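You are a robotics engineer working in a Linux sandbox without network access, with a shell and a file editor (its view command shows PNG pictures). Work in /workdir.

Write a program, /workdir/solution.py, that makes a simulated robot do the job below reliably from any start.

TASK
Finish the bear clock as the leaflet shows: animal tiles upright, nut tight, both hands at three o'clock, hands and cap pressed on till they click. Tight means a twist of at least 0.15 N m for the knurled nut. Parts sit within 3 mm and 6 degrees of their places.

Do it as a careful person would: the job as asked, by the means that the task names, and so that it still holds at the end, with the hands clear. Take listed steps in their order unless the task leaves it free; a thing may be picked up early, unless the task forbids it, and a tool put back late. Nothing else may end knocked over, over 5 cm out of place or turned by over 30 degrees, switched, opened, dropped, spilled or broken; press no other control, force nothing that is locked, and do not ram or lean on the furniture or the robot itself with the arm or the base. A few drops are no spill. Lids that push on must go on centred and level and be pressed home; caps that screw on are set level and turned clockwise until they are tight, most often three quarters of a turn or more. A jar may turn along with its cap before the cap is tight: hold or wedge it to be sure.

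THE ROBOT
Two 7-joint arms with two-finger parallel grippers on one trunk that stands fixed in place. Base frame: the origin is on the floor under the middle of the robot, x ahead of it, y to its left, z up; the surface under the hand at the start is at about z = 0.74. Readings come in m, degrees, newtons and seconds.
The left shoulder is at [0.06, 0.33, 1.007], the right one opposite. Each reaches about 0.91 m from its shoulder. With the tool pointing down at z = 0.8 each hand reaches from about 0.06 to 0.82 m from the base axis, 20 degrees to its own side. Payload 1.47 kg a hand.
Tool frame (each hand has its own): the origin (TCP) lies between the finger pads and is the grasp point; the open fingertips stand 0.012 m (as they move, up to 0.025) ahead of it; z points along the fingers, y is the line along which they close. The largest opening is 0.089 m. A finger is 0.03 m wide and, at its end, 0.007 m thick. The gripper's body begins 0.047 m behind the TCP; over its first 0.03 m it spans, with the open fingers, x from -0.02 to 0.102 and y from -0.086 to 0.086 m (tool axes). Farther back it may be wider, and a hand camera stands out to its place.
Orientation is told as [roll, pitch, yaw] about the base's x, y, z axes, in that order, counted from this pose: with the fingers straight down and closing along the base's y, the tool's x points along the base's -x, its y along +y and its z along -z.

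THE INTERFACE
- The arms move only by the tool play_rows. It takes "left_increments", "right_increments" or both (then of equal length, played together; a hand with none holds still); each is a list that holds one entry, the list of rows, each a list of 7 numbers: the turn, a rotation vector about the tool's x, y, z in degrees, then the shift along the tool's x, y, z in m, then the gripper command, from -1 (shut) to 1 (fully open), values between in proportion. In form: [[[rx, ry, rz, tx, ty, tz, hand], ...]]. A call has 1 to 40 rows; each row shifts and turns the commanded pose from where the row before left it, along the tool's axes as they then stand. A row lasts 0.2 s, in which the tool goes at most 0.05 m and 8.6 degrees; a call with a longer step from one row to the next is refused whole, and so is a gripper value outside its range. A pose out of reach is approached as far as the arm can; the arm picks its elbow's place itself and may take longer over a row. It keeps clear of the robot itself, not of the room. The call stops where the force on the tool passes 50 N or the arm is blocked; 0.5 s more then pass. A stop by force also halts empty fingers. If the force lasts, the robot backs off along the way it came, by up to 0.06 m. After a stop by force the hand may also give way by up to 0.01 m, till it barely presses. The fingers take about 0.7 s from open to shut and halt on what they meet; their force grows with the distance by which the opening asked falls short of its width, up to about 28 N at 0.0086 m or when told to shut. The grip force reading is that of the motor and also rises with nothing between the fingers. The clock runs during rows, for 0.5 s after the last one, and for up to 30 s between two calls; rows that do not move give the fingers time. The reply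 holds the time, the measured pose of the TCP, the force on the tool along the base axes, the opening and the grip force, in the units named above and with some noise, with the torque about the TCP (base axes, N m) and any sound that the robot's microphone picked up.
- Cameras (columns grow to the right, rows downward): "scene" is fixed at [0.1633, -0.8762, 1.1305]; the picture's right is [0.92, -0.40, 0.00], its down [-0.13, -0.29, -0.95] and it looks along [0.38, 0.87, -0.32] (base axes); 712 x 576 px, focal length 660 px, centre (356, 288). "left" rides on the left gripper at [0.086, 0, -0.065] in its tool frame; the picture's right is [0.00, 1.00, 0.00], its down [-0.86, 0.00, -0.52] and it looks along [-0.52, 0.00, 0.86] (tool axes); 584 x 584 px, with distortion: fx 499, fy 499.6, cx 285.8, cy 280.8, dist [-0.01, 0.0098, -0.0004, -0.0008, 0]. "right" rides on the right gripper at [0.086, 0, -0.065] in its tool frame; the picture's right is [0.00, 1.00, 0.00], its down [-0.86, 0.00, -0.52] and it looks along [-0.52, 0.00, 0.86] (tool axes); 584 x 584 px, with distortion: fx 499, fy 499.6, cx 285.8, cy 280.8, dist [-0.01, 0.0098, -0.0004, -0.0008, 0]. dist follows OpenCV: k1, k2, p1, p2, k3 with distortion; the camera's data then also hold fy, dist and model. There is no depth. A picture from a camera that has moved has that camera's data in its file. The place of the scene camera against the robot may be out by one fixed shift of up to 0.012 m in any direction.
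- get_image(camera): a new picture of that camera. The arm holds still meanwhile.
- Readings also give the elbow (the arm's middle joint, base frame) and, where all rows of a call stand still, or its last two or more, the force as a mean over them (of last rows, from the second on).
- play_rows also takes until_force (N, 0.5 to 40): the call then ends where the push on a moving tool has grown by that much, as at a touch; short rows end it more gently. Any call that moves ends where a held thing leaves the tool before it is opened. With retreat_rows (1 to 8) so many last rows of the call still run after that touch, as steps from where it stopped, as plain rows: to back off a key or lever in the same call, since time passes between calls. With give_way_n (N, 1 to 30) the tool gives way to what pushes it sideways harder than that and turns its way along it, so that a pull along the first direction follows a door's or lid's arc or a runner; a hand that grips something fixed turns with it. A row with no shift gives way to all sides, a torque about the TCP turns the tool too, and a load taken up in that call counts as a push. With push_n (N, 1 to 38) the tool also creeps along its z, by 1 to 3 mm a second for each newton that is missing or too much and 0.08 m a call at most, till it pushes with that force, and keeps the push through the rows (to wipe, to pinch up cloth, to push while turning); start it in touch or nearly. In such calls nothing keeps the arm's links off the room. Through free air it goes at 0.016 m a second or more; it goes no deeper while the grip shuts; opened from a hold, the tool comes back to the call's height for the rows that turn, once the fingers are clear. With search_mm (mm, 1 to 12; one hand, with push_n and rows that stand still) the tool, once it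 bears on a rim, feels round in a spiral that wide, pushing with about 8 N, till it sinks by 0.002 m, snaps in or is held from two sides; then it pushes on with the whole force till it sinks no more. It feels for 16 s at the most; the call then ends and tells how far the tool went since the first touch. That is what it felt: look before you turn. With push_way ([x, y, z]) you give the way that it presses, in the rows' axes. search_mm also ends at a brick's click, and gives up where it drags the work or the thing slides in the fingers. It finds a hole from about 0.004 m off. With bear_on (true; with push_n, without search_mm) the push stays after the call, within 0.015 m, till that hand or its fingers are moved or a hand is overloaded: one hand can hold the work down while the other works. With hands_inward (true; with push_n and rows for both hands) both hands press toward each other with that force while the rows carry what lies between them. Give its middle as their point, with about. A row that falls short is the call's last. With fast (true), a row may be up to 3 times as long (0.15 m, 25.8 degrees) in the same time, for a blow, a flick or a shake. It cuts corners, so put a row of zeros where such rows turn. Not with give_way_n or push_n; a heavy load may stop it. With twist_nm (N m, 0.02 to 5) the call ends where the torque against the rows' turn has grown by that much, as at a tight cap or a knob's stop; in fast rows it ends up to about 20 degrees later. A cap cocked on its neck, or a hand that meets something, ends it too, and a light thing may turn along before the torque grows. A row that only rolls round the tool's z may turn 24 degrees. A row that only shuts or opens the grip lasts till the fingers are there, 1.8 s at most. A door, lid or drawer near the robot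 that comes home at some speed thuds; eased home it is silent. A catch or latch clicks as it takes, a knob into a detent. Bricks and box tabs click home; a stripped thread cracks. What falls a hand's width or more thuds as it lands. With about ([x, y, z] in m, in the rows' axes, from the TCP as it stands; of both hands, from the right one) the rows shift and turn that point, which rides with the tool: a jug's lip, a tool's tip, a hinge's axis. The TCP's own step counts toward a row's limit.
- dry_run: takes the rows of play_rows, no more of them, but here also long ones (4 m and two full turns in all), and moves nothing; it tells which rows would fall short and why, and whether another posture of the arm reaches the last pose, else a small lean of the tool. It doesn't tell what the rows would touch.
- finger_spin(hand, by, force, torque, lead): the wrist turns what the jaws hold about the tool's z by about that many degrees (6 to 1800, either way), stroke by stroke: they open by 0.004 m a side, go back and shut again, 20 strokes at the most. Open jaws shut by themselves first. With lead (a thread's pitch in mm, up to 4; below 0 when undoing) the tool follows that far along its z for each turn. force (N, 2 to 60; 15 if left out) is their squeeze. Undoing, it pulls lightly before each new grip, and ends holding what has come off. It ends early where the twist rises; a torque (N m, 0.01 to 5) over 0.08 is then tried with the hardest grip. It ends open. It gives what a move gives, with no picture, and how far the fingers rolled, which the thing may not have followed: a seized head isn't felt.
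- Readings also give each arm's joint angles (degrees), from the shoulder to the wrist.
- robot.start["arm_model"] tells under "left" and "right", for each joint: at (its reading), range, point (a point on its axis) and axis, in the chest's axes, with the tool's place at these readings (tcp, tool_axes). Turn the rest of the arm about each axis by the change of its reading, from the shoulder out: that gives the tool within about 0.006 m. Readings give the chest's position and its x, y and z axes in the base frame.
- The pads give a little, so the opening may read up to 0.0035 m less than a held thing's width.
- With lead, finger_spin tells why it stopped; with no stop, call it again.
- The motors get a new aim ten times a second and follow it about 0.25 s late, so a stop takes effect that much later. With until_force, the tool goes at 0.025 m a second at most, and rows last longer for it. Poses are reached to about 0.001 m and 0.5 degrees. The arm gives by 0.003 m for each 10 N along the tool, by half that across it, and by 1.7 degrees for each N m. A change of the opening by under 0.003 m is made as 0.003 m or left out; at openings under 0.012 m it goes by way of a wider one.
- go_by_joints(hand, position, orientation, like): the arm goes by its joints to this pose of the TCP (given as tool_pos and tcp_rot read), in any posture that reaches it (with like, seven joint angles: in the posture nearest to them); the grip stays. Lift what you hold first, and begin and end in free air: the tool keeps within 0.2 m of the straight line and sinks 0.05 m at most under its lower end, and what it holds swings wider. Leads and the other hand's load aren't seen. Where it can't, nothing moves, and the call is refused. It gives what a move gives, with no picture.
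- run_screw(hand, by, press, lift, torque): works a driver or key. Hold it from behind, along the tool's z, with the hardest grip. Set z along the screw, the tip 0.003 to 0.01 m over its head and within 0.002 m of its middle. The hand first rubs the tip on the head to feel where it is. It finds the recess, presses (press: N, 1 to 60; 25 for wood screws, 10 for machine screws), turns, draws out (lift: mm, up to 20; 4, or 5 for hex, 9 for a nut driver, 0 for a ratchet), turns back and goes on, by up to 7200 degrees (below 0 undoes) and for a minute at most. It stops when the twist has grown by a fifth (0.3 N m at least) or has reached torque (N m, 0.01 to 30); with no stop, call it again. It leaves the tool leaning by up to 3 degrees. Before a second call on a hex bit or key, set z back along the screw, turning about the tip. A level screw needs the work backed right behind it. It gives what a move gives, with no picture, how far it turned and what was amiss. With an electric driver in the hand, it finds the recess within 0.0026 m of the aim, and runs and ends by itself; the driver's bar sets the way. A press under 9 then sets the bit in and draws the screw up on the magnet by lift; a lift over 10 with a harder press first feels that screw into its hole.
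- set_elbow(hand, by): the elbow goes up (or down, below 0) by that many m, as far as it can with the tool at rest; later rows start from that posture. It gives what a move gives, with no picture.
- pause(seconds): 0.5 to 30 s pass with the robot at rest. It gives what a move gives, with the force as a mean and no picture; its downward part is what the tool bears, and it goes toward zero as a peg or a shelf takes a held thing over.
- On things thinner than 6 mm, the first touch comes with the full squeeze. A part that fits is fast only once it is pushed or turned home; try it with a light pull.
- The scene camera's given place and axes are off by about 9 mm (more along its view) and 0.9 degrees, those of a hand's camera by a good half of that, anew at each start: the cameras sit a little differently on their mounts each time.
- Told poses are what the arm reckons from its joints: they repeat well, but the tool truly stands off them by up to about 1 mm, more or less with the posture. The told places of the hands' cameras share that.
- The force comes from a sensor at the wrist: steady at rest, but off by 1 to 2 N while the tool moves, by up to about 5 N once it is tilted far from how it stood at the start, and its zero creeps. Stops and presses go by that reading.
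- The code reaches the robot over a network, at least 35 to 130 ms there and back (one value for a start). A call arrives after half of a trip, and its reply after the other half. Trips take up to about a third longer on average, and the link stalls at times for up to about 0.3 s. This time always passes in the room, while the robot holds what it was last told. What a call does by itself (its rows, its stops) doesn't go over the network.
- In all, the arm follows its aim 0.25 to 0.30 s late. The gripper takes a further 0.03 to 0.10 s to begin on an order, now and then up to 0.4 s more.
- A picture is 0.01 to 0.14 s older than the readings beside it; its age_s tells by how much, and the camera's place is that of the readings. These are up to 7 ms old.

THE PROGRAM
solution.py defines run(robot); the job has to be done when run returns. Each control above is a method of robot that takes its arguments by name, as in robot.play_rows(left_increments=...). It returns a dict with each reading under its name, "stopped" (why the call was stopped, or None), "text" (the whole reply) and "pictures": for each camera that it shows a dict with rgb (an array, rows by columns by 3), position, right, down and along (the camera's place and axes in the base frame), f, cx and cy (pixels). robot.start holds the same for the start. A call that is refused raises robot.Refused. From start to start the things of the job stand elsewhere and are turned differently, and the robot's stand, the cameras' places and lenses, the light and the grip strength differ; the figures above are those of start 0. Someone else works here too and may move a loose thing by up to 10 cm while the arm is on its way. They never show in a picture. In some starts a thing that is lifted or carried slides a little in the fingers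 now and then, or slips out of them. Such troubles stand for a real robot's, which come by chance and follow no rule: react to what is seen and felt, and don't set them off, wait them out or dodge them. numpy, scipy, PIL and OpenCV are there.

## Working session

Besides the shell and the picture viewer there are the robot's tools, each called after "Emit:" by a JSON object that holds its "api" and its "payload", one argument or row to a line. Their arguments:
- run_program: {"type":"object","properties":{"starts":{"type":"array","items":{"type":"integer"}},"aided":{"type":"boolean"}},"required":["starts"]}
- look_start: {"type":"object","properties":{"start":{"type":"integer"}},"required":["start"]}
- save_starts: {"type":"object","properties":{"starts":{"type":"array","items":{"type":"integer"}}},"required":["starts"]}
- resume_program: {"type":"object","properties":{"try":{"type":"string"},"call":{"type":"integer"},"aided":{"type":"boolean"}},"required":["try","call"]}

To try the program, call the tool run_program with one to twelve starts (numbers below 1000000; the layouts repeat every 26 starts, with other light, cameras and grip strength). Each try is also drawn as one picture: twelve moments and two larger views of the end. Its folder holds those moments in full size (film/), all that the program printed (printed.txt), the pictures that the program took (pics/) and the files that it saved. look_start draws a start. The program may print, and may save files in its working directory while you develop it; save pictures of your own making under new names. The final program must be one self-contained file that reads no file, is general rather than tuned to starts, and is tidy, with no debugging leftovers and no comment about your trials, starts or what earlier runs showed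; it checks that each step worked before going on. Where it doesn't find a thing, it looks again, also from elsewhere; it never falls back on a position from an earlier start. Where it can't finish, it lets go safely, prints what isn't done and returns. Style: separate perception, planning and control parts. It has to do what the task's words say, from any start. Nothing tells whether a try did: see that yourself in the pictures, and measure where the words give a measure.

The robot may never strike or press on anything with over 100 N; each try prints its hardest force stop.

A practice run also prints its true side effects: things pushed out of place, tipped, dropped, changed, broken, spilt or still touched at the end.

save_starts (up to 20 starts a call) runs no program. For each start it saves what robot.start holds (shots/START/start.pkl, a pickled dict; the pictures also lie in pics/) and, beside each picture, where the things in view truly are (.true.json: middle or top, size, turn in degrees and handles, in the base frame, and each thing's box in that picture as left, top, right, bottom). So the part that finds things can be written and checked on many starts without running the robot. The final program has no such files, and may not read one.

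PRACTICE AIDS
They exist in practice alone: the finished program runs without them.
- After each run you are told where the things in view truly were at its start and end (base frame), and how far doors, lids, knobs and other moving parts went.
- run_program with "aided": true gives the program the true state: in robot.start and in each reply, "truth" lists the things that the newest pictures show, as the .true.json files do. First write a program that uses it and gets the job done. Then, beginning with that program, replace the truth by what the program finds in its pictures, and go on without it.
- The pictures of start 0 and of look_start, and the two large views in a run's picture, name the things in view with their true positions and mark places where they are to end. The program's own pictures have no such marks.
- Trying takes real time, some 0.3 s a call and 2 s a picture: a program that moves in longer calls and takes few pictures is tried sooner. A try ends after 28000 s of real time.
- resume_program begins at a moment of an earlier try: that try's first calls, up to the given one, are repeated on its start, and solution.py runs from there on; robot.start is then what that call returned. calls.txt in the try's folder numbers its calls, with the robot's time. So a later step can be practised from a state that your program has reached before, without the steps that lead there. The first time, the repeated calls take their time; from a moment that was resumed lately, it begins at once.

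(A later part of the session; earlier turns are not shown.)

```bash
cd /workdir; grep -B8 -A4 leant runs/051_start3/log.txt | cut -c1-420; wc -l dev/src/*.py; ls runs | tail -8
```

```text
 571.8 #227 l go_by_   [710.4  -5.2 843.5] F [-0.2, 0.1, 0.0] Mz 0.01 w 0.04 J [ 26  55   1  58   2  58 -21]  
 571.8 #228 picture 68 left pose-aim [ 0.48 -0.03  0.14  0.1   0.1  -0.02]
 573.1 #229 l play_r 2  [709.3  -4.9 817. ] F [0.0, -0.1, 0.5] Mz 0.01 w 0.04 J [ 26  56   1  60   3  55 -19]  
 574.5 #230 l play_r 4 {'until_force': 5} [709.4  -5.  798.2] F [0.0, 0.1, 0.1] Mz 0.01 w 0.04 J [ 26  58   1  60   2  53 -19]  
 575.5 #231 l play_r 1  [709.5  -5.  798.2] F [-0.2, 0.1, 0.2] Mz 0.01 w 0.0293 J [ 26  58   1  60   3  53 -19]  
 581.3 #232 l play_r 25  [688.1 254.5 785.9] F [-0.2, -0.3, -0.1] Mz 0.05 w 0.0293 J [ -38   56   38   93   43   48 -122]  
 581.3 #233 picture 69 left pose-aim [-0.34  0.7   0.    0.03  0.07 -0.1 ]
 581.3    held hen tile [  1.32  -0.5    2.11  -0.1  -16.78  -0.53] q0.77 0.2s
 584.0 #234 l play_r 14 {'until_force': 3} [689.6 245.1 786.6] F [-0.2, 0.1, 0.0] Mz 0.04 w 0.0293 J [ -36   57   35   91   50   51 -128] {'the left forearm leant on something, up to 49 N': '', 'hardest press of base, trunk or arm so far': '48 N', 'stops so far': 1} stopped in row 5 (left hand): the arm was blocked (forearm on something outside); the commanded pose is now the measured one
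 585.0 #235 l play_r 1  [690.1 245.1 786.2] F [-0.2, -0.3, 0.3] Mz 0.05 w 0.04 J [ -36   57   35   91   50   52 -128] {'hardest press of base, trunk or arm so far': '48 N', 'stops so far': 1} 
 586.2 #236 l play_r 3  [691.  235.8 830.5] F [-0.2, -0.3, 0.1] Mz 0.04 w 0.04 J [ -37   52   37   93   50   52 -125] {'hardest press of base, trunk or arm so far': '48 N', 'stops so far': 1} 
 587.5 #237 l play_r 1  [691.  235.8 830.4] F [-0.2, -0.3, 0.0] Mz 0.05 w 0.0883 J [ -37   52   37   93   50   52 -125] {'hardest press of base, trunk or arm so far': '48 N', 'stops so far': 1} 
 590.8 #238 l go_by_   [690.1 250.5 886. ] F [-0.2, 0.1, -0.1] Mz 0.0 w 0.0883 J [  7  26   0 100   0  38  -1] {'hardest press of base, trunk or arm so far': '48 N', 'stops so far': 1} 
--
 660.4 #267 l go_by_   [694.4 233.8 811.3] F [-0.1, 0.0, 0.3] Mz 0.02 w 0.04 J [  8  43   1  81  -1  56 -66] {'hardest press of base, trunk or arm so far': '48 N', 'stops so far': 1} 
 660.4 #268 picture 80 left pose-aim [0.23 0.13 0.38 0.1  0.   0.08]
 661.7 #269 l play_r 2  [693.4 233.2 784.7] F [-0.1, 0.1, 0.2] Mz 0.02 w 0.04 J [  8  45   1  82  -1  53 -66] {'hardest press of base, trunk or arm so far': '48 N', 'stops so far': 1} 
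 663.1 #270 l play_r 4 {'until_force': 5} [693.9 233.3 766.4] F [-0.1, 0.2, 0.2] Mz 0.02 w 0.04 J [  8  47   1  82  -1  51 -66] {'hardest press of base, trunk or arm so far': '48 N', 'stops so far': 1} 
 664.1 #271 l play_r 1  [693.8 233.3 766.5] F [0.1, 0.1, 0.1] Mz 0.02 w 0.0288 J [  8  47   1  82  -1  51 -66] {'hardest press of base, trunk or arm so far': '48 N', 'stops so far': 1} 
 668.0 #272 l play_r 16  [693.9 253.1 787.9] F [-0.3, -0.3, 0.1] Mz 0.05 w 0.0288 J [ -29   60   30   76   32   64 -119] {'hardest press of base, trunk or arm so far': '48 N', 'stops so far': 1} 
 668.0 #273 picture 81 left pose-aim [ 0.39 -0.5  -0.01  0.08 -0.   -0.16]
 668.0    held hen tile [  1.35   0.3   -4.56   0.01 -16.25  -0.16] q0.71 0.2s
 671.9 #274 l play_r 10 {'until_force': 3} [693.5 246.8 775.6] F [-0.1, 0.1, 0.1] Mz 0.04 w 0.0288 J [ -30   70   29   68   42   74 -127] {'the left forearm leant on something, up to 46 N': '', 'hardest press of base, trunk or arm so far': '48 N', 'stops so far': 2} stopped in row 10 (left hand): the arm was blocked (forearm on something outside); the commanded pose is now the measured one
 672.9 #275 l play_r 1  [693.3 246.4 775.8] F [-0.3, -0.3, 0.2] Mz 0.06 w 0.0396 J [ -30   70   29   68   42   74 -127] {'hardest press of base, trunk or arm so far': '48 N', 'stops so far': 2} 
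 674.1 #276 l play_r 3  [693.1 245.8 821.1] F [-0.4, -0.4, 0.4] Mz 0.07 w 0.0396 J [ -31   64   30   71   43   75 -124] {'hardest press of base, trunk or arm so far': '48 N', 'stops so far': 2} 
 675.3 #277 l play_r 1  [693.  245.6 820.7] F [-0.3, -0.3, 0.1] Mz 0.06 w 0.0888 J [ -31   64   30   71   43   75 -124] {'hardest press of base, trunk or arm so far': '48 N', 'stops so far': 2} 
 678.6 #278 l go_by_   [693.8 252.9 885.5] F [-0.2, 0.2, 0.1] Mz 0.0 w 0.0888 J [ 7 27  0 99  0 39  0] {'hardest press of base, trunk or arm so far': '48 N', 'stops so far': 2} 
  159 dev/src/00_head.py
  282 dev/src/10_models.py
  705 dev/src/20_perception.py
  362 dev/src/30_planning.py
  133 dev/src/40_control.py
  351 dev/src/50_task.py
 1992 total
050_start2030
050_start2037
050_start45
050_start7
051_start19
051_start3
051_start45
051_start75
```

```bash
cd /workdir; cat dev/src/00_head.py dev/src/30_planning.py
```

```text
"""Assemble the bear clock as its leaflet shows.

Order of work: rosette, knurled nut, animal tiles, flower tiles, short hand, long hand, cap.
The hand cameras are calibrated on the clock's dial. Each part is looked at before it is grasped, in the fingers, and
in its place; after a trouble it is laid down or found again, and the step starts anew.

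The file has five sections: geometry, models, perception, planning, and control.
Poses are 4x4 matrices in the base frame, lengths are in metres and angles in degrees.
"""
from collections import namedtuple
from contextlib import suppress
from dataclasses import dataclass, field, replace
from functools import lru_cache
from itertools import product, takewhile

import cv2
import numpy as np
from scipy.ndimage import gaussian_filter1d
from scipy.optimize import least_squares
from scipy.spatial.transform import Rotation

MM = 0.001


class Trouble(Exception):
    """A step did not work; the message says what was seen or felt."""


# ======================================================================================
# Geometry
# ======================================================================================

def frame(position=(0, 0, 0), rotation=np.eye(3)):
    pose = np.eye(4)
    pose[:3, :3] = rotation
    pose[:3, 3] = position
    return pose


def turn(axis, degrees):
    return Rotation.from_euler(axis, degrees, degrees=True).as_matrix()


def flat_pose(x, y, z, yaw):
    return frame((x, y, z), turn("z", yaw))


def nudge(delta):
    """Pose from a shift and a rotation vector (radians)."""
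    return frame(delta[:3], Rotation.from_rotvec(delta[3:]).as_matrix())


def inverse(pose):
    return frame(-pose[:3, :3].T @ pose[:3, 3], pose[:3, :3].T)


def apply(pose, points):
    return np.asarray(points) @ pose[:3, :3].T + pose[:3, 3]


def shifted(pose, x=0.0, y=0.0, z=0.0):
    return frame(pose[:3, 3] + (x, y, z), pose[:3, :3])


def yaw_of(pose):
    return float(np.degrees(np.arctan2(pose[1, 0], pose[0, 0])))


def lean_of(pose):
    return float(np.degrees(np.arccos(np.clip(pose[2, 2], -1, 1))))


def wrap(degrees, period=360.0):
    return (degrees + period / 2) % period - period / 2


def gap_between(a, b):
    """Distance of two poses seen from above."""
    return float(np.linalg.norm(a[:2, 3] - b[:2, 3]))


def angle_between(a, b):
    return float(np.degrees(Rotation.from_matrix(a[:3, :3].T @ b[:3, :3]).magnitude()))


def between(a, b, share):
    way = Rotation.from_matrix(a[:3, :3].T @ b[:3, :3]).as_rotvec()
    return frame(a[:3, 3] + share * (b[:3, 3] - a[:3, 3]), a[:3, :3] @ Rotation.from_rotvec(share * way).as_matrix())


def paced(start, goal, stride=0.04, degrees=8.0):
    """One pose per row on the way to a goal, in even steps no longer than the stride and the angle."""
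    count = 1 + int(max(np.linalg.norm(goal[:3, 3] - start[:3, 3]) / stride, angle_between(start, goal) / degrees))
    return [between(start, goal, (row + 1) / count) for row in range(count)]


def unit(vectors):
    return vectors / np.maximum(np.linalg.norm(vectors, axis=-1, keepdims=True), 1e-12)


def at_height(xy, z):
    xy = np.asarray(xy, float)
    return np.concatenate([xy, np.broadcast_to(z, xy.shape[:-1])[..., None]], -1)


def circle(radius, count):
    angles = np.linspace(0, 2 * np.pi, count, endpoint=False)
    return np.stack([np.cos(angles), np.sin(angles)], 1) * np.reshape(radius, (-1, 1))


def grid(xs, ys):
    return np.stack(np.meshgrid(xs, ys, indexing="ij"), -1)


def resample(polygon, count):
    """Evenly spaced points on a closed polygon, and the direction of travel at each."""
    steps = np.roll(polygon, -1, 0) - polygon
    lengths = np.linalg.norm(steps, axis=1)
    ends = np.cumsum(lengths)
    along = (np.arange(count) + 0.5) * ends[-1] / count
    side = np.searchsorted(ends, along)
    share = 1 - (ends[side] - along) / lengths[side]
    return polygon[side] + steps[side] * share[:, None], unit(steps[side])


Box = namedtuple("Box", "pose low high corner", defaults=(0.0,))       # its upright edges are rounded by `corner`


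def cylinder(pose, radius, bottom, top):
    return Box(pose, (-radius, -radius, bottom), (radius, radius, top), radius)


def distance_to(boxes, points):
    """Distance from each point to the nearest of the boxes; negative inside."""
    nearest = np.full(points.shape[:-1], np.inf)
    for box in boxes:
        low, high = np.array(box.low), np.array(box.high)
        beyond = np.abs(apply(inverse(box.pose), points) - (low + high) / 2) - (high - low) / 2
        x, y, z = beyond[..., 0] + box.corner, beyond[..., 1] + box.corner, beyond[..., 2]
        flat = np.hypot(np.maximum(x, 0), np.maximum(y, 0)) + np.minimum(np.maximum(x, y), 0) - box.corner
        solid = np.hypot(np.maximum(flat, 0), np.maximum(z, 0)) + np.minimum(np.maximum(flat, z), 0)
        nearest = np.minimum(nearest, solid)
    return nearest


def hidden_by(boxes, eye, points):
    """Which points have one of the boxes between them and the eye."""
    hidden = np.zeros(points.shape[:-1], bool)
    for box in boxes:
        local = inverse(box.pose)
        start = apply(local, eye)
        way = apply(local, points) - start
        way[np.abs(way) < 1e-9] = 1e-9
        first, second = (np.array(box.low) - start) / way, (np.array(box.high) - start) / way
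        enter, leave = np.minimum(first, second).max(-1), np.maximum(first, second).min(-1)
        hidden |= (enter < leave) & (enter < 1) & (leave > 0)
    return hidden


# ======================================================================================
# Planning
# ======================================================================================

# ---- The arm's reach and bulk ---------------------------------------------------------

class Kinematics:
    """One arm's chain. Postures are planned with the third joint at zero, which keeps the elbow up."""

    def __init__(self, model, chest):
        self.zero = np.radians(model["at"])
        self.points = apply(chest, model["point"])
        self.axes = unit(np.array(model["axis"], float) @ chest[:3, :3].T)
        self.tool = chest @ frame(model["tcp"], Rotation.from_matrix(np.array(model["tool_axes"]).T).as_matrix())
        self.shoulder = self.points[1]

    def forward(self, postures):
        """Tool poses, joint places and joint axes for rows of joint angles."""
        angles = np.radians(postures) - self.zero
        moved = np.tile(np.eye(4), (len(angles), 1, 1))
        points, axes = [], []
        for point, axis, angle in zip(self.points, self.axes, angles.T):
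            points.append(moved[:, :3, :3] @ point + moved[:, :3, 3])
            axes.append(moved[:, :3, :3] @ axis)
            moved[:, :3, :3] = moved[:, :3, :3] @ Rotation.from_rotvec(np.outer(angle, axis)).as_matrix()
            moved[:, :3, 3] = points[-1] - moved[:, :3, :3] @ point
        return moved @ self.tool, np.stack(points, 1), np.stack(axes, 1)

    def inverse(self, poses):
        """Joint angles for tool poses, and which of the poses they reach."""
        wrist = poses[:, :3, 3] - 0.25 * poses[:, :3, 2] - self.shoulder
        postures = np.tile([0.0, 20, 0, 100, 0, 75, 0], (len(poses), 1))
        postures[:, 0] = np.degrees(np.arctan2(wrist[:, 1], wrist[:, 0])) * np.sign(self.axes[0, 2])
        tools, _, axes = self.forward(postures)
        rest = tools[:, :3, :3].transpose(0, 2, 1) @ poses[:, :3, :3]
        roll = np.degrees(np.arctan2(rest[:, 1, 0] - rest[:, 0, 1], rest[:, 0, 0] + rest[:, 1, 1]))
        postures[:, 6] = roll * np.sum(axes[:, 6] * tools[:, :3, 2], 1)
        free = [0, 1, 3, 4, 5, 6]
        for _ in range(20):
            tools, points, axes = self.forward(postures)
            twist = Rotation.from_matrix(poses[:, :3, :3] @ tools[:, :3, :3].transpose(0, 2, 1)).as_rotvec()
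            error = np.concatenate([poses[:, :3, 3] - tools[:, :3, 3], 0.3 * twist], 1)
            slopes = np.concatenate([np.cross(axes, tools[:, None, :3, 3] - points), 0.3 * axes], 2)[:, free]
            damped = slopes @ slopes.transpose(0, 2, 1) + 1e-4 * np.eye(6)
            step = np.linalg.solve(damped, slopes @ error[..., None])[..., 0]
            postures[:, free] += np.degrees(step) / np.maximum(1, 2 * np.abs(step).max(1, keepdims=True))
            postures[:, 3] = np.maximum(postures[:, 3], 25)
        return wrap(postures), np.linalg.norm(error, axis=1) < 0.0005

    def strain(self, poses):
        """Postures for tool poses, and a cost that grows toward a straight elbow or wrist and the roll's ends."""
        postures, reached = self.inverse(poses)
        elbow, swivel, wrist, roll = postures[:, 3], np.abs(postures[:, 4]), postures[:, 5], np.abs(postures[:, 6])
        excess = np.stack([(55 - elbow) / 23, (elbow - 150) / 20, (swivel - 60) / 50, (30 - wrist) / 18,
                           (wrist - 140) / 20, (roll - 110) / 45], 1).clip(0)
        return postures, np.where(reached & (excess.max(1) < 1), (excess ** 2).sum(1), np.inf)

    def clearance(self, postures, opening, obstacles, load=()):
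        """The least gap between the obstacles and the arm, its gripper and what that holds."""
        tools, joints, _ = self.forward(postures)
        forearm = joints[:, 3:4] + (joints[:, 5:6] - joints[:, 3:4]) * np.linspace(0, 1, 5)[:, None]
        forearm_gap = distance_to(obstacles, forearm).min(1) - FOREARM_RADIUS
        return np.minimum(gripper_clearance(tools, opening, obstacles, load), forearm_gap)


def gripper_clearance(tools, opening, obstacles, load=()):
    balls = np.array([*gripper_balls(opening), *((*point, 0) for point in load)])
    centres = np.einsum("nij,kj->nki", tools[:, :3, :3], balls[:, :3]) + tools[:, None, :3, 3]
    return (distance_to(obstacles, centres) - balls[:, 3]).min(1)


def load_points(kind, held):
    """Points, in the tool's frame, that stand for a held part."""
    points = []
    for box in part_boxes(kind, np.eye(4), 0):
        points += product(*(np.linspace(a, b, 2 + int((b - a) / 0.015)) for a, b in zip(box.low, box.high)))
    return apply(held, points)


def gripper_balls(opening):
    """Balls (x, y, z, radius) that enclose the gripper: tightly at the fingertips, amply farther back."""
    tip, inner = fingertip_reach(opening), opening / 2
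    finger = [(x, inner + y, tip - back, 0) for x in np.linspace(-PAD_HALF_WIDTH, PAD_HALF_WIDTH, 5)
              for y, back in ((0, 0), (0.007, 0), (0.007, 0.008))]
    finger += [(x, inner + 0.005, tip - back, 0.009) for x in (-0.008, 0.008) for back in (0.016, 0.028)]
    finger += [(x, inner + 0.012, -0.023, 0.014) for x in (-0.007, 0.007)]
    finger += [(0, inner + 0.024, -0.050, 0.028), (0, 0.030, -0.080, 0.034)]
    body = [(0, 0, -0.115, 0.052), (0, 0, -0.165, 0.055), (0, 0, -0.225, 0.060), (0.092, 0, -0.081, 0.031),
            (0.060, 0, -0.110, 0.025), (-0.045, 0, -0.088, 0.027), (-0.045, 0, -0.112, 0.027)]
    return [*finger, *((x, -y, z, radius) for x, y, z, radius in finger), *body]


def rest_pose(side):
    """Where an arm waits; side is 1 for the left one and -1 for the right."""
    return tool_pose((0.32, 0.34 * side, TABLE_Z + 0.29), 0, 0)


def rest_space(side):
    return Box(rest_pose(side) @ frame(rotation=turn("x", 180)), (-0.4, -0.09, -0.04), (0.13, 0.09, 0.5), 0.05)


def tool_pose(position, heading, tilt):
    """Fingers down with the camera toward `heading`; a positive tilt leans the fingers toward the camera."""
    return frame(position, turn("z", heading) @ turn("y", -tilt) @ np.diag([1.0, -1.0, -1.0]))


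def untilted(tool):
    return tool_pose(tool[:3, 3], np.degrees(np.arctan2(tool[0, 1], -tool[1, 1])), 0)


# ---- Routes ---------------------------------------------------------------------------

def plan_route(chain, start, goal, opening, obstacles, load=()):
    """Postures that lead from the tool pose start to goal, as low as the obstacles allow, or None."""
    ends, reached = chain.inverse(np.array([start, goal]))
    if not reached[1]:
        return None
    margin = min(0.018, chain.clearance(ends, opening, obstacles, load).min() - 0.002)
    levels = TABLE_Z + np.array([0.0, 0.10, 0.13, 0.17, 0.22, 0.32])
    for tilt, pull, level in product((1.0, 0.4), (0.0, 0.10, 0.20), levels):
        rise, fall = (shifted(between(untilted(end), end, tilt), z=max(0, level - end[2, 3])) for end in (start, goal))
        detour = [shifted(rise, -pull), shifted(fall, -pull)] if pull else []
        for corners in ([rise, *detour], [*detour, fall], [rise, *detour, fall]):
            postures, reached = chain.inverse(np.array([*corners, goal]))
            path = [ends[0]]
            for posture in postures:
                if np.abs(posture - path[-1]).max() > 0.01:
                    path.append(posture)
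            steps = [np.linspace(a, b, 2 + int(np.abs(b - a).max() / 1.5)) for a, b in zip(path, path[1:])]
            swept = np.concatenate([ends, *steps])
            if reached.all() and chain.clearance(swept, opening, obstacles, load).min() >= margin:
                return path[1:]
    return None


def plan_carry(chain, start, goal, opening, obstacles, load):
    """Tool poses, one per row, that carry a load slowly and low along a straight line, or None."""
    ends, _ = chain.inverse(np.array([start, goal]))
    count = 2 + int(max(gap_between(start, goal) / 0.02, np.abs(ends[1] - ends[0]).max() / 6))
    poses = chain.forward(np.linspace(*ends, count))[0]
    poses[:, :2, 3] = np.linspace(start[:2, 3], goal[:2, 3], count)
    levels = min(start[2, 3], goal[2, 3]) + np.arange(0, 0.15, 0.004)
    gaps = []
    for level in levels:
        poses[:, 2, 3] = level
        gaps.append(gripper_clearance(poses, opening, obstacles, load))
    tight = np.array(gaps) < np.minimum(0.012, gaps[-1] - 0.002)
    lowest = np.where(tight, levels[:, None] + 0.004, levels[0]).max(0)
    apart = np.abs(np.arange(count)[:, None] - np.arange(count))
    poses[:, 2, 3] = (lowest - 0.012 * np.maximum(apart - 1, 0)).max(1)
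    postures, strain = chain.strain(poses)
    if not np.isfinite(strain).all() or chain.clearance(postures, opening, obstacles, load).min() < 0.004:
        return None
    first = shifted(start, z=max(0, poses[0, 2, 3] - start[2, 3]))
    last = shifted(goal, z=max(0, poses[-1, 2, 3] - goal[2, 3]))
    corners = [start, first, first, *poses[1:-1], last, last, goal, goal]
    return [pose for a, b in zip(corners, corners[1:]) for pose in paced(a, b, 0.025, 8.4)]


def plan_viewpoint(chain, obstacles, target, distance, heading, tilt):
    """A tool pose near the wished heading and tilt whose camera looks at the target, or None.

    The heading counts from the direction in which the arm reaches out.
    """
    outward = np.degrees(np.arctan2(*(np.asarray(target) - chain.shoulder)[1::-1]))
    poses, costs = [], []
    for more_heading in range(-60, 61, 15):
        for more_tilt in range(-30, 21, 10):
            pose = tool_pose((0, 0, 0), outward + heading + more_heading, tilt + more_tilt)
            poses.append(shifted(pose, *(target - apply(pose, CAMERA_PLACE + distance * CAMERA_VIEW))))
            costs.append((more_heading / 30) ** 2 + (more_tilt / 15) ** 2)
    postures, strain = chain.strain(np.array(poses))
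    costs = np.where(chain.clearance(postures, FULL_OPENING, obstacles) > 0.025, costs + 2 * strain, np.inf)
    return poses[int(costs.argmin())] if np.isfinite(costs.min()) else None


# ---- Grasps ---------------------------------------------------------------------------

HOVER = 0.045                                    # height over a grasp from which the camera checks it
JAW_PLAY = 0.011                                 # how much wider than a part the fingers open
GRIP_HEIGHT = {                                  # of the fingertips over a part's foot
    "tile": 0.0058, "rosette": 0.0025, "nut": 0.003, "hand": 0.0038, "cap": 0.003}
ANY_TILT = (0, 10, 20, 27, 33, 38, 42, 46, 52, -10, -20)

# The arm takes the part with the tool at `grasp` in the part's frame, and carries it to the pose `target`.
Transfer = namedtuple("Transfer", "arm part grasp target cost")


def cheapest(plans):
    return min(filter(None, plans), key=lambda plan: plan.cost, default=None)


def grasp_pose(kind, heading, tilt, tip_height, along_pad):
    """The tool with the lowest corners of its pads tip_height over the origin's level, which lies under along_pad."""
    pose = tool_pose((0, 0, 0), heading, tilt)
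    tip = fingertip_reach(kind.width)
    middle = apply(pose, (along_pad, 0, tip))
    lowest = apply(pose, (-PAD_HALF_WIDTH * np.sign(tilt), 0, tip))
    return shifted(pose, -middle[0], -middle[1], tip_height - lowest[2])


def grasp_choices(kind, tilts, tip_height, skews=(0,)):
    """Grasps on an upright part, and a cost for each. With no skew the pads lie flat on it."""
    grasps, costs = [], []
    for heading, skew, tilt in product(np.arange(kind.flats[0], 360, kind.flats[1]), skews, tilts):
        grasps.append(grasp_pose(kind, heading + skew, tilt, tip_height, -0.9 * PAD_HALF_WIDTH * np.tanh(tilt / 20)))
        blade_hidden = (1 - np.cos(np.radians(heading))) / 4 + abs(np.sin(np.radians(heading))) if kind.blade else 0
        costs.append((tilt / (35 if tilt > 0 else 15)) ** 2 + abs(skew) / 10 + blade_hidden)
    return np.array(grasps), np.array(costs)


def centred_between_pads(kind, held, opening):
    """A part's pose in the tool once the closing pads have centred it and, if they got that far, squared it."""
    if kind.shape in ("tile", "rosette", "hand") and opening < kind.width + 0.0015:
        across = np.degrees(np.arctan2(held[1, 1], held[1, 0]))
        held = held @ flat_pose(0, 0, 0, wrap(across - kind.flats[0], kind.flats[1]))
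    return shifted(held, y=-held[1, 3])


def jaw_opening(kind, grasp):
    """How wide the fingers open for a grasp."""
    across = np.abs(grasp[:2, 1]).sum() if kind.shape == "tile" else 1.0
    return kind.width * (0.3 + 0.7 * across) + JAW_PLAY


def rate_poses(chain, poses, opening, obstacles):
    """The cost of lowering the tool to each pose, with the roll it takes; infinite where that cannot be done."""
    _, first, repeats = np.unique(np.round(poses.reshape(len(poses), -1), 5) + 0.0, axis=0,
                                  return_index=True, return_inverse=True)
    poses = poses[first]
    postures, costs = chain.strain(poses)
    fit = np.flatnonzero(np.isfinite(costs))
    if len(fit):
        above, strain = chain.strain(np.array([shifted(pose, z=HOVER + 0.015) for pose in poses[fit]]))
        gaps = [chain.clearance(postures[fit] + share * (above - postures[fit]), opening, obstacles)
                for share in (0, 0.15, 0.5, 1)]
        cramped = np.clip(1 - gaps[1] / 0.009, 0, 1)
        costs[fit] += np.where(np.min(gaps, 0) > 0.0004, 0.3 * strain + 3 * cramped ** 2, np.inf)
    return costs[repeats.ravel()], postures[repeats.ravel(), 6]


def plan_transfer(arms, scene, part, targets, grasps, awkward):
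    """The cheapest way for one arm to carry a part to one of the target poses by one of the grasps, or None."""
    plans, tools = [], part.pose @ grasps
    opening = max(jaw_opening(part.kind, grasp) for grasp in grasps)
    for arm in arms:
        obstacles = [*scene.obstacles(apart_from=part), arm.keep_out]
        pick, pick_roll = rate_poses(arm.chain, tools, opening, obstacles)
        if has_fallen_over(part.pose):                                   # the pads overhang it, and sweep more as they close
            pick[gripper_clearance(tools, part.kind.width, obstacles) < 0.001] = np.inf
        for tried in scene.tried:
            pick += [2 * (gap_between(tried, tool) < 0.01 and angle_between(tried, tool) < 25) for tool in tools]
        usable = np.flatnonzero(np.isfinite(pick))
        if not len(usable):
            continue
        places = (np.array(targets)[:, None] @ grasps[usable]).reshape(-1, 4, 4)
        place, place_roll = (values.reshape(len(targets), -1)
                             for values in rate_poses(arm.chain, places, opening, obstacles))
        costs = (pick + awkward)[usable] + place + np.abs(place_roll - pick_roll[usable]) / 600
        target, grasp = np.unravel_index(costs.argmin(), costs.shape)
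        cost, grasp = costs.min() + 3 * gap_between(part.pose, targets[target]), grasps[usable[grasp]]
        if np.isfinite(cost):
            way_there = plan_route(arm.chain, arm.rest, shifted(part.pose @ grasp, z=HOVER), opening, obstacles)
            plans.append(Transfer(arm, part, grasp, targets[target], cost if way_there else cost + 5))
    return cheapest(plans)


def plan_seating(arms, scene, part, step):
    """A transfer straight to the part's seat. What is screwed or pressed on needs an upright tool."""
    kind = step.kind
    targets = [scene.clock @ step.seat @ flat_pose(0, 0, 0, yaw) for yaw in np.arange(0, 360, kind.symmetry or 15)]
    tilts = ANY_TILT if kind.shape in ("tile", "rosette") else (0,)
    return plan_transfer(arms, scene, part, targets, *grasp_choices(kind, tilts, GRIP_HEIGHT[kind.shape]))


def free_spot(scene, kind, near, apart_from=None):
    """The place on the bare table, near a wished one, that has room for a part and the fingers round it."""
    x, y = scene.middle
    spots = grid(np.arange(x - ROOM_BEHIND + 0.07, x + 0.1, 0.01), np.arange(y - 0.35, y + 0.35, 0.01))
    spots = at_height(spots, TABLE_Z).reshape(-1, 3)
    room = distance_to(scene.obstacles(apart_from)[1:], spots + (0, 0, MM))
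    wanted = max(0.055, kind.blade + 0.015)
    return spots[np.argmin(np.linalg.norm(spots[:, :2] - near, axis=1) + 20 * np.maximum(wanted - room, 0))]


def plan_staging(arms, scene, part, step):
    """A transfer to a place on the table from which the part can be seated, or None."""
    kind, plans = part.kind, []
    spot = free_spot(scene, kind, (scene.clock[0, 3] - 0.22, 0), part)
    others = replace(scene, loose=[other for other in scene.loose if other is not part])
    tip_height = min(GRIP_HEIGHT[kind.shape], 0.0038) if lies_on_table(part.pose) else GRIP_HEIGHT[kind.shape] + 0.001
    square, skewed = (grasp_choices(kind, ANY_TILT, tip_height, skews) for skews in ((0,), range(-36, 37, 6)))
    for yaw in np.arange(0, kind.symmetry or 1, 45):
        staged = part._replace(pose=flat_pose(*spot, yaw))
        second = plan_seating(arms, others, staged, step)
        targets = [staged.pose @ flat_pose(0, 0, 0, more) for more in np.arange(0, 360, kind.symmetry or 15)]
        first = second and (plan_transfer(arms, scene, part, targets, *square)
                            or plan_transfer(arms, scene, part, targets, *skewed))
        if first:
            plans.append(first._replace(cost=first.cost + second.cost))
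    return cheapest(plans)


def footing(scene, part):
    """The frame in which a fallen part lies: on the surface under it, with x toward its top or along a flat."""
    spot, on_side = middle_of(part)[:2], lean_of(part.pose) < 135
    level = max(apply(part.pose, cloud_of(part.kind))[:, 2].min(), scene.surface_at(spot))
    heading = np.degrees(np.arctan2(*part.pose[1::-1, 2])) if on_side else yaw_of(part.pose) + part.kind.flats[0]
    return flat_pose(*spot, level, heading), on_side


def plan_righting(arms, scene, part):
    """A transfer that tips a fallen part so far that it topples from face to side, or from its side onto its foot."""
    kind, (under, on_side) = part.kind, footing(scene, part)
    headings, along_pad = ((0,), -0.009) if on_side else (range(0, 360, kind.flats[1]), 0.0)
    for first, last in ((0, 56), (-10, 48), (10, 61), (20, 61)) if on_side else ((-17, 61),):
        plans = []
        for arm, heading in product(arms, headings):
            places = [free_spot(scene, kind, (ahead, 0.7 * arm.rest[1, 3]), part) for ahead in (0.52, 0.62, 0.72)]
            grasp = inverse(part.pose) @ under @ grasp_pose(kind, heading, first, 0.0015, along_pad)
            targets = [frame(place) @ grasp_pose(kind, outward, last, 0.0015, along_pad) @ inverse(grasp)
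                       for place, outward in product(places, range(-90, 91, 15))]
            targets = [max(target, resting(kind, target, TABLE_Z), key=lambda pose: pose[2, 3]) for target in targets]
            plans.append(plan_transfer([arm], scene, part, targets, grasp[None], 0))
        if any(plans):
            return cheapest(plans)
    return None


def plan_clearing(arms, scene, part):
    """A transfer that brings a fallen part, as it lies, to a place on the table where it can be righted, or None."""
    kind, (under, on_side) = part.kind, footing(scene, part)
    others = replace(scene, loose=[other for other in scene.loose if other is not part])
    places = [free_spot(scene, kind, (0.5, 0.7 * arm.rest[1, 3]), part) for arm in arms]
    targets = [flat_pose(*place, yaw) @ inverse(under) @ part.pose for place, yaw in product(places, range(-90, 91, 30))]
    targets = [target for target in targets if plan_righting(arms, others, part._replace(pose=target))]
    ways = np.array(list(product(range(0, 360, 180 if on_side else kind.flats[1]), ANY_TILT,
                                 (0.0015, middle_of(part)[2] - under[2, 3] - 0.003), (-0.009, 0, 0.009))))
    grasps = np.array([inverse(part.pose) @ under @ grasp_pose(kind, *way) for way in ways])
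    awkward = (ways[:, 1] / 35) ** 2 + 30 * np.abs(ways[:, 3])
    return plan_transfer(arms, scene, part, targets, grasps, awkward) if targets else None


def plan_step(arms, scene, step):
    """The next transfer for a step, and whether it ends in the seat; (None, False) if there is none."""
    parts = [part for part in scene.loose if part.kind is step.kind]
    for part in parts:
        if has_fallen_over(part.pose):
            return plan_righting(arms, scene, part) or plan_clearing(arms, scene, part), False
    direct = cheapest(plan_seating(arms, scene, part, step) for part in parts)
    if direct and scene.is_threaded(step.kind, direct.part.pose):
        return direct, True
    if direct and lean_of(direct.part.pose) > 4:
        direct = None
    if direct and direct.cost < 3.5:
        return direct, True
    staging = cheapest(plan_staging(arms, scene, part, step) for part in parts)
    if direct and (staging is None or direct.cost < staging.cost + 1):
        return direct, True
    return staging, False
```

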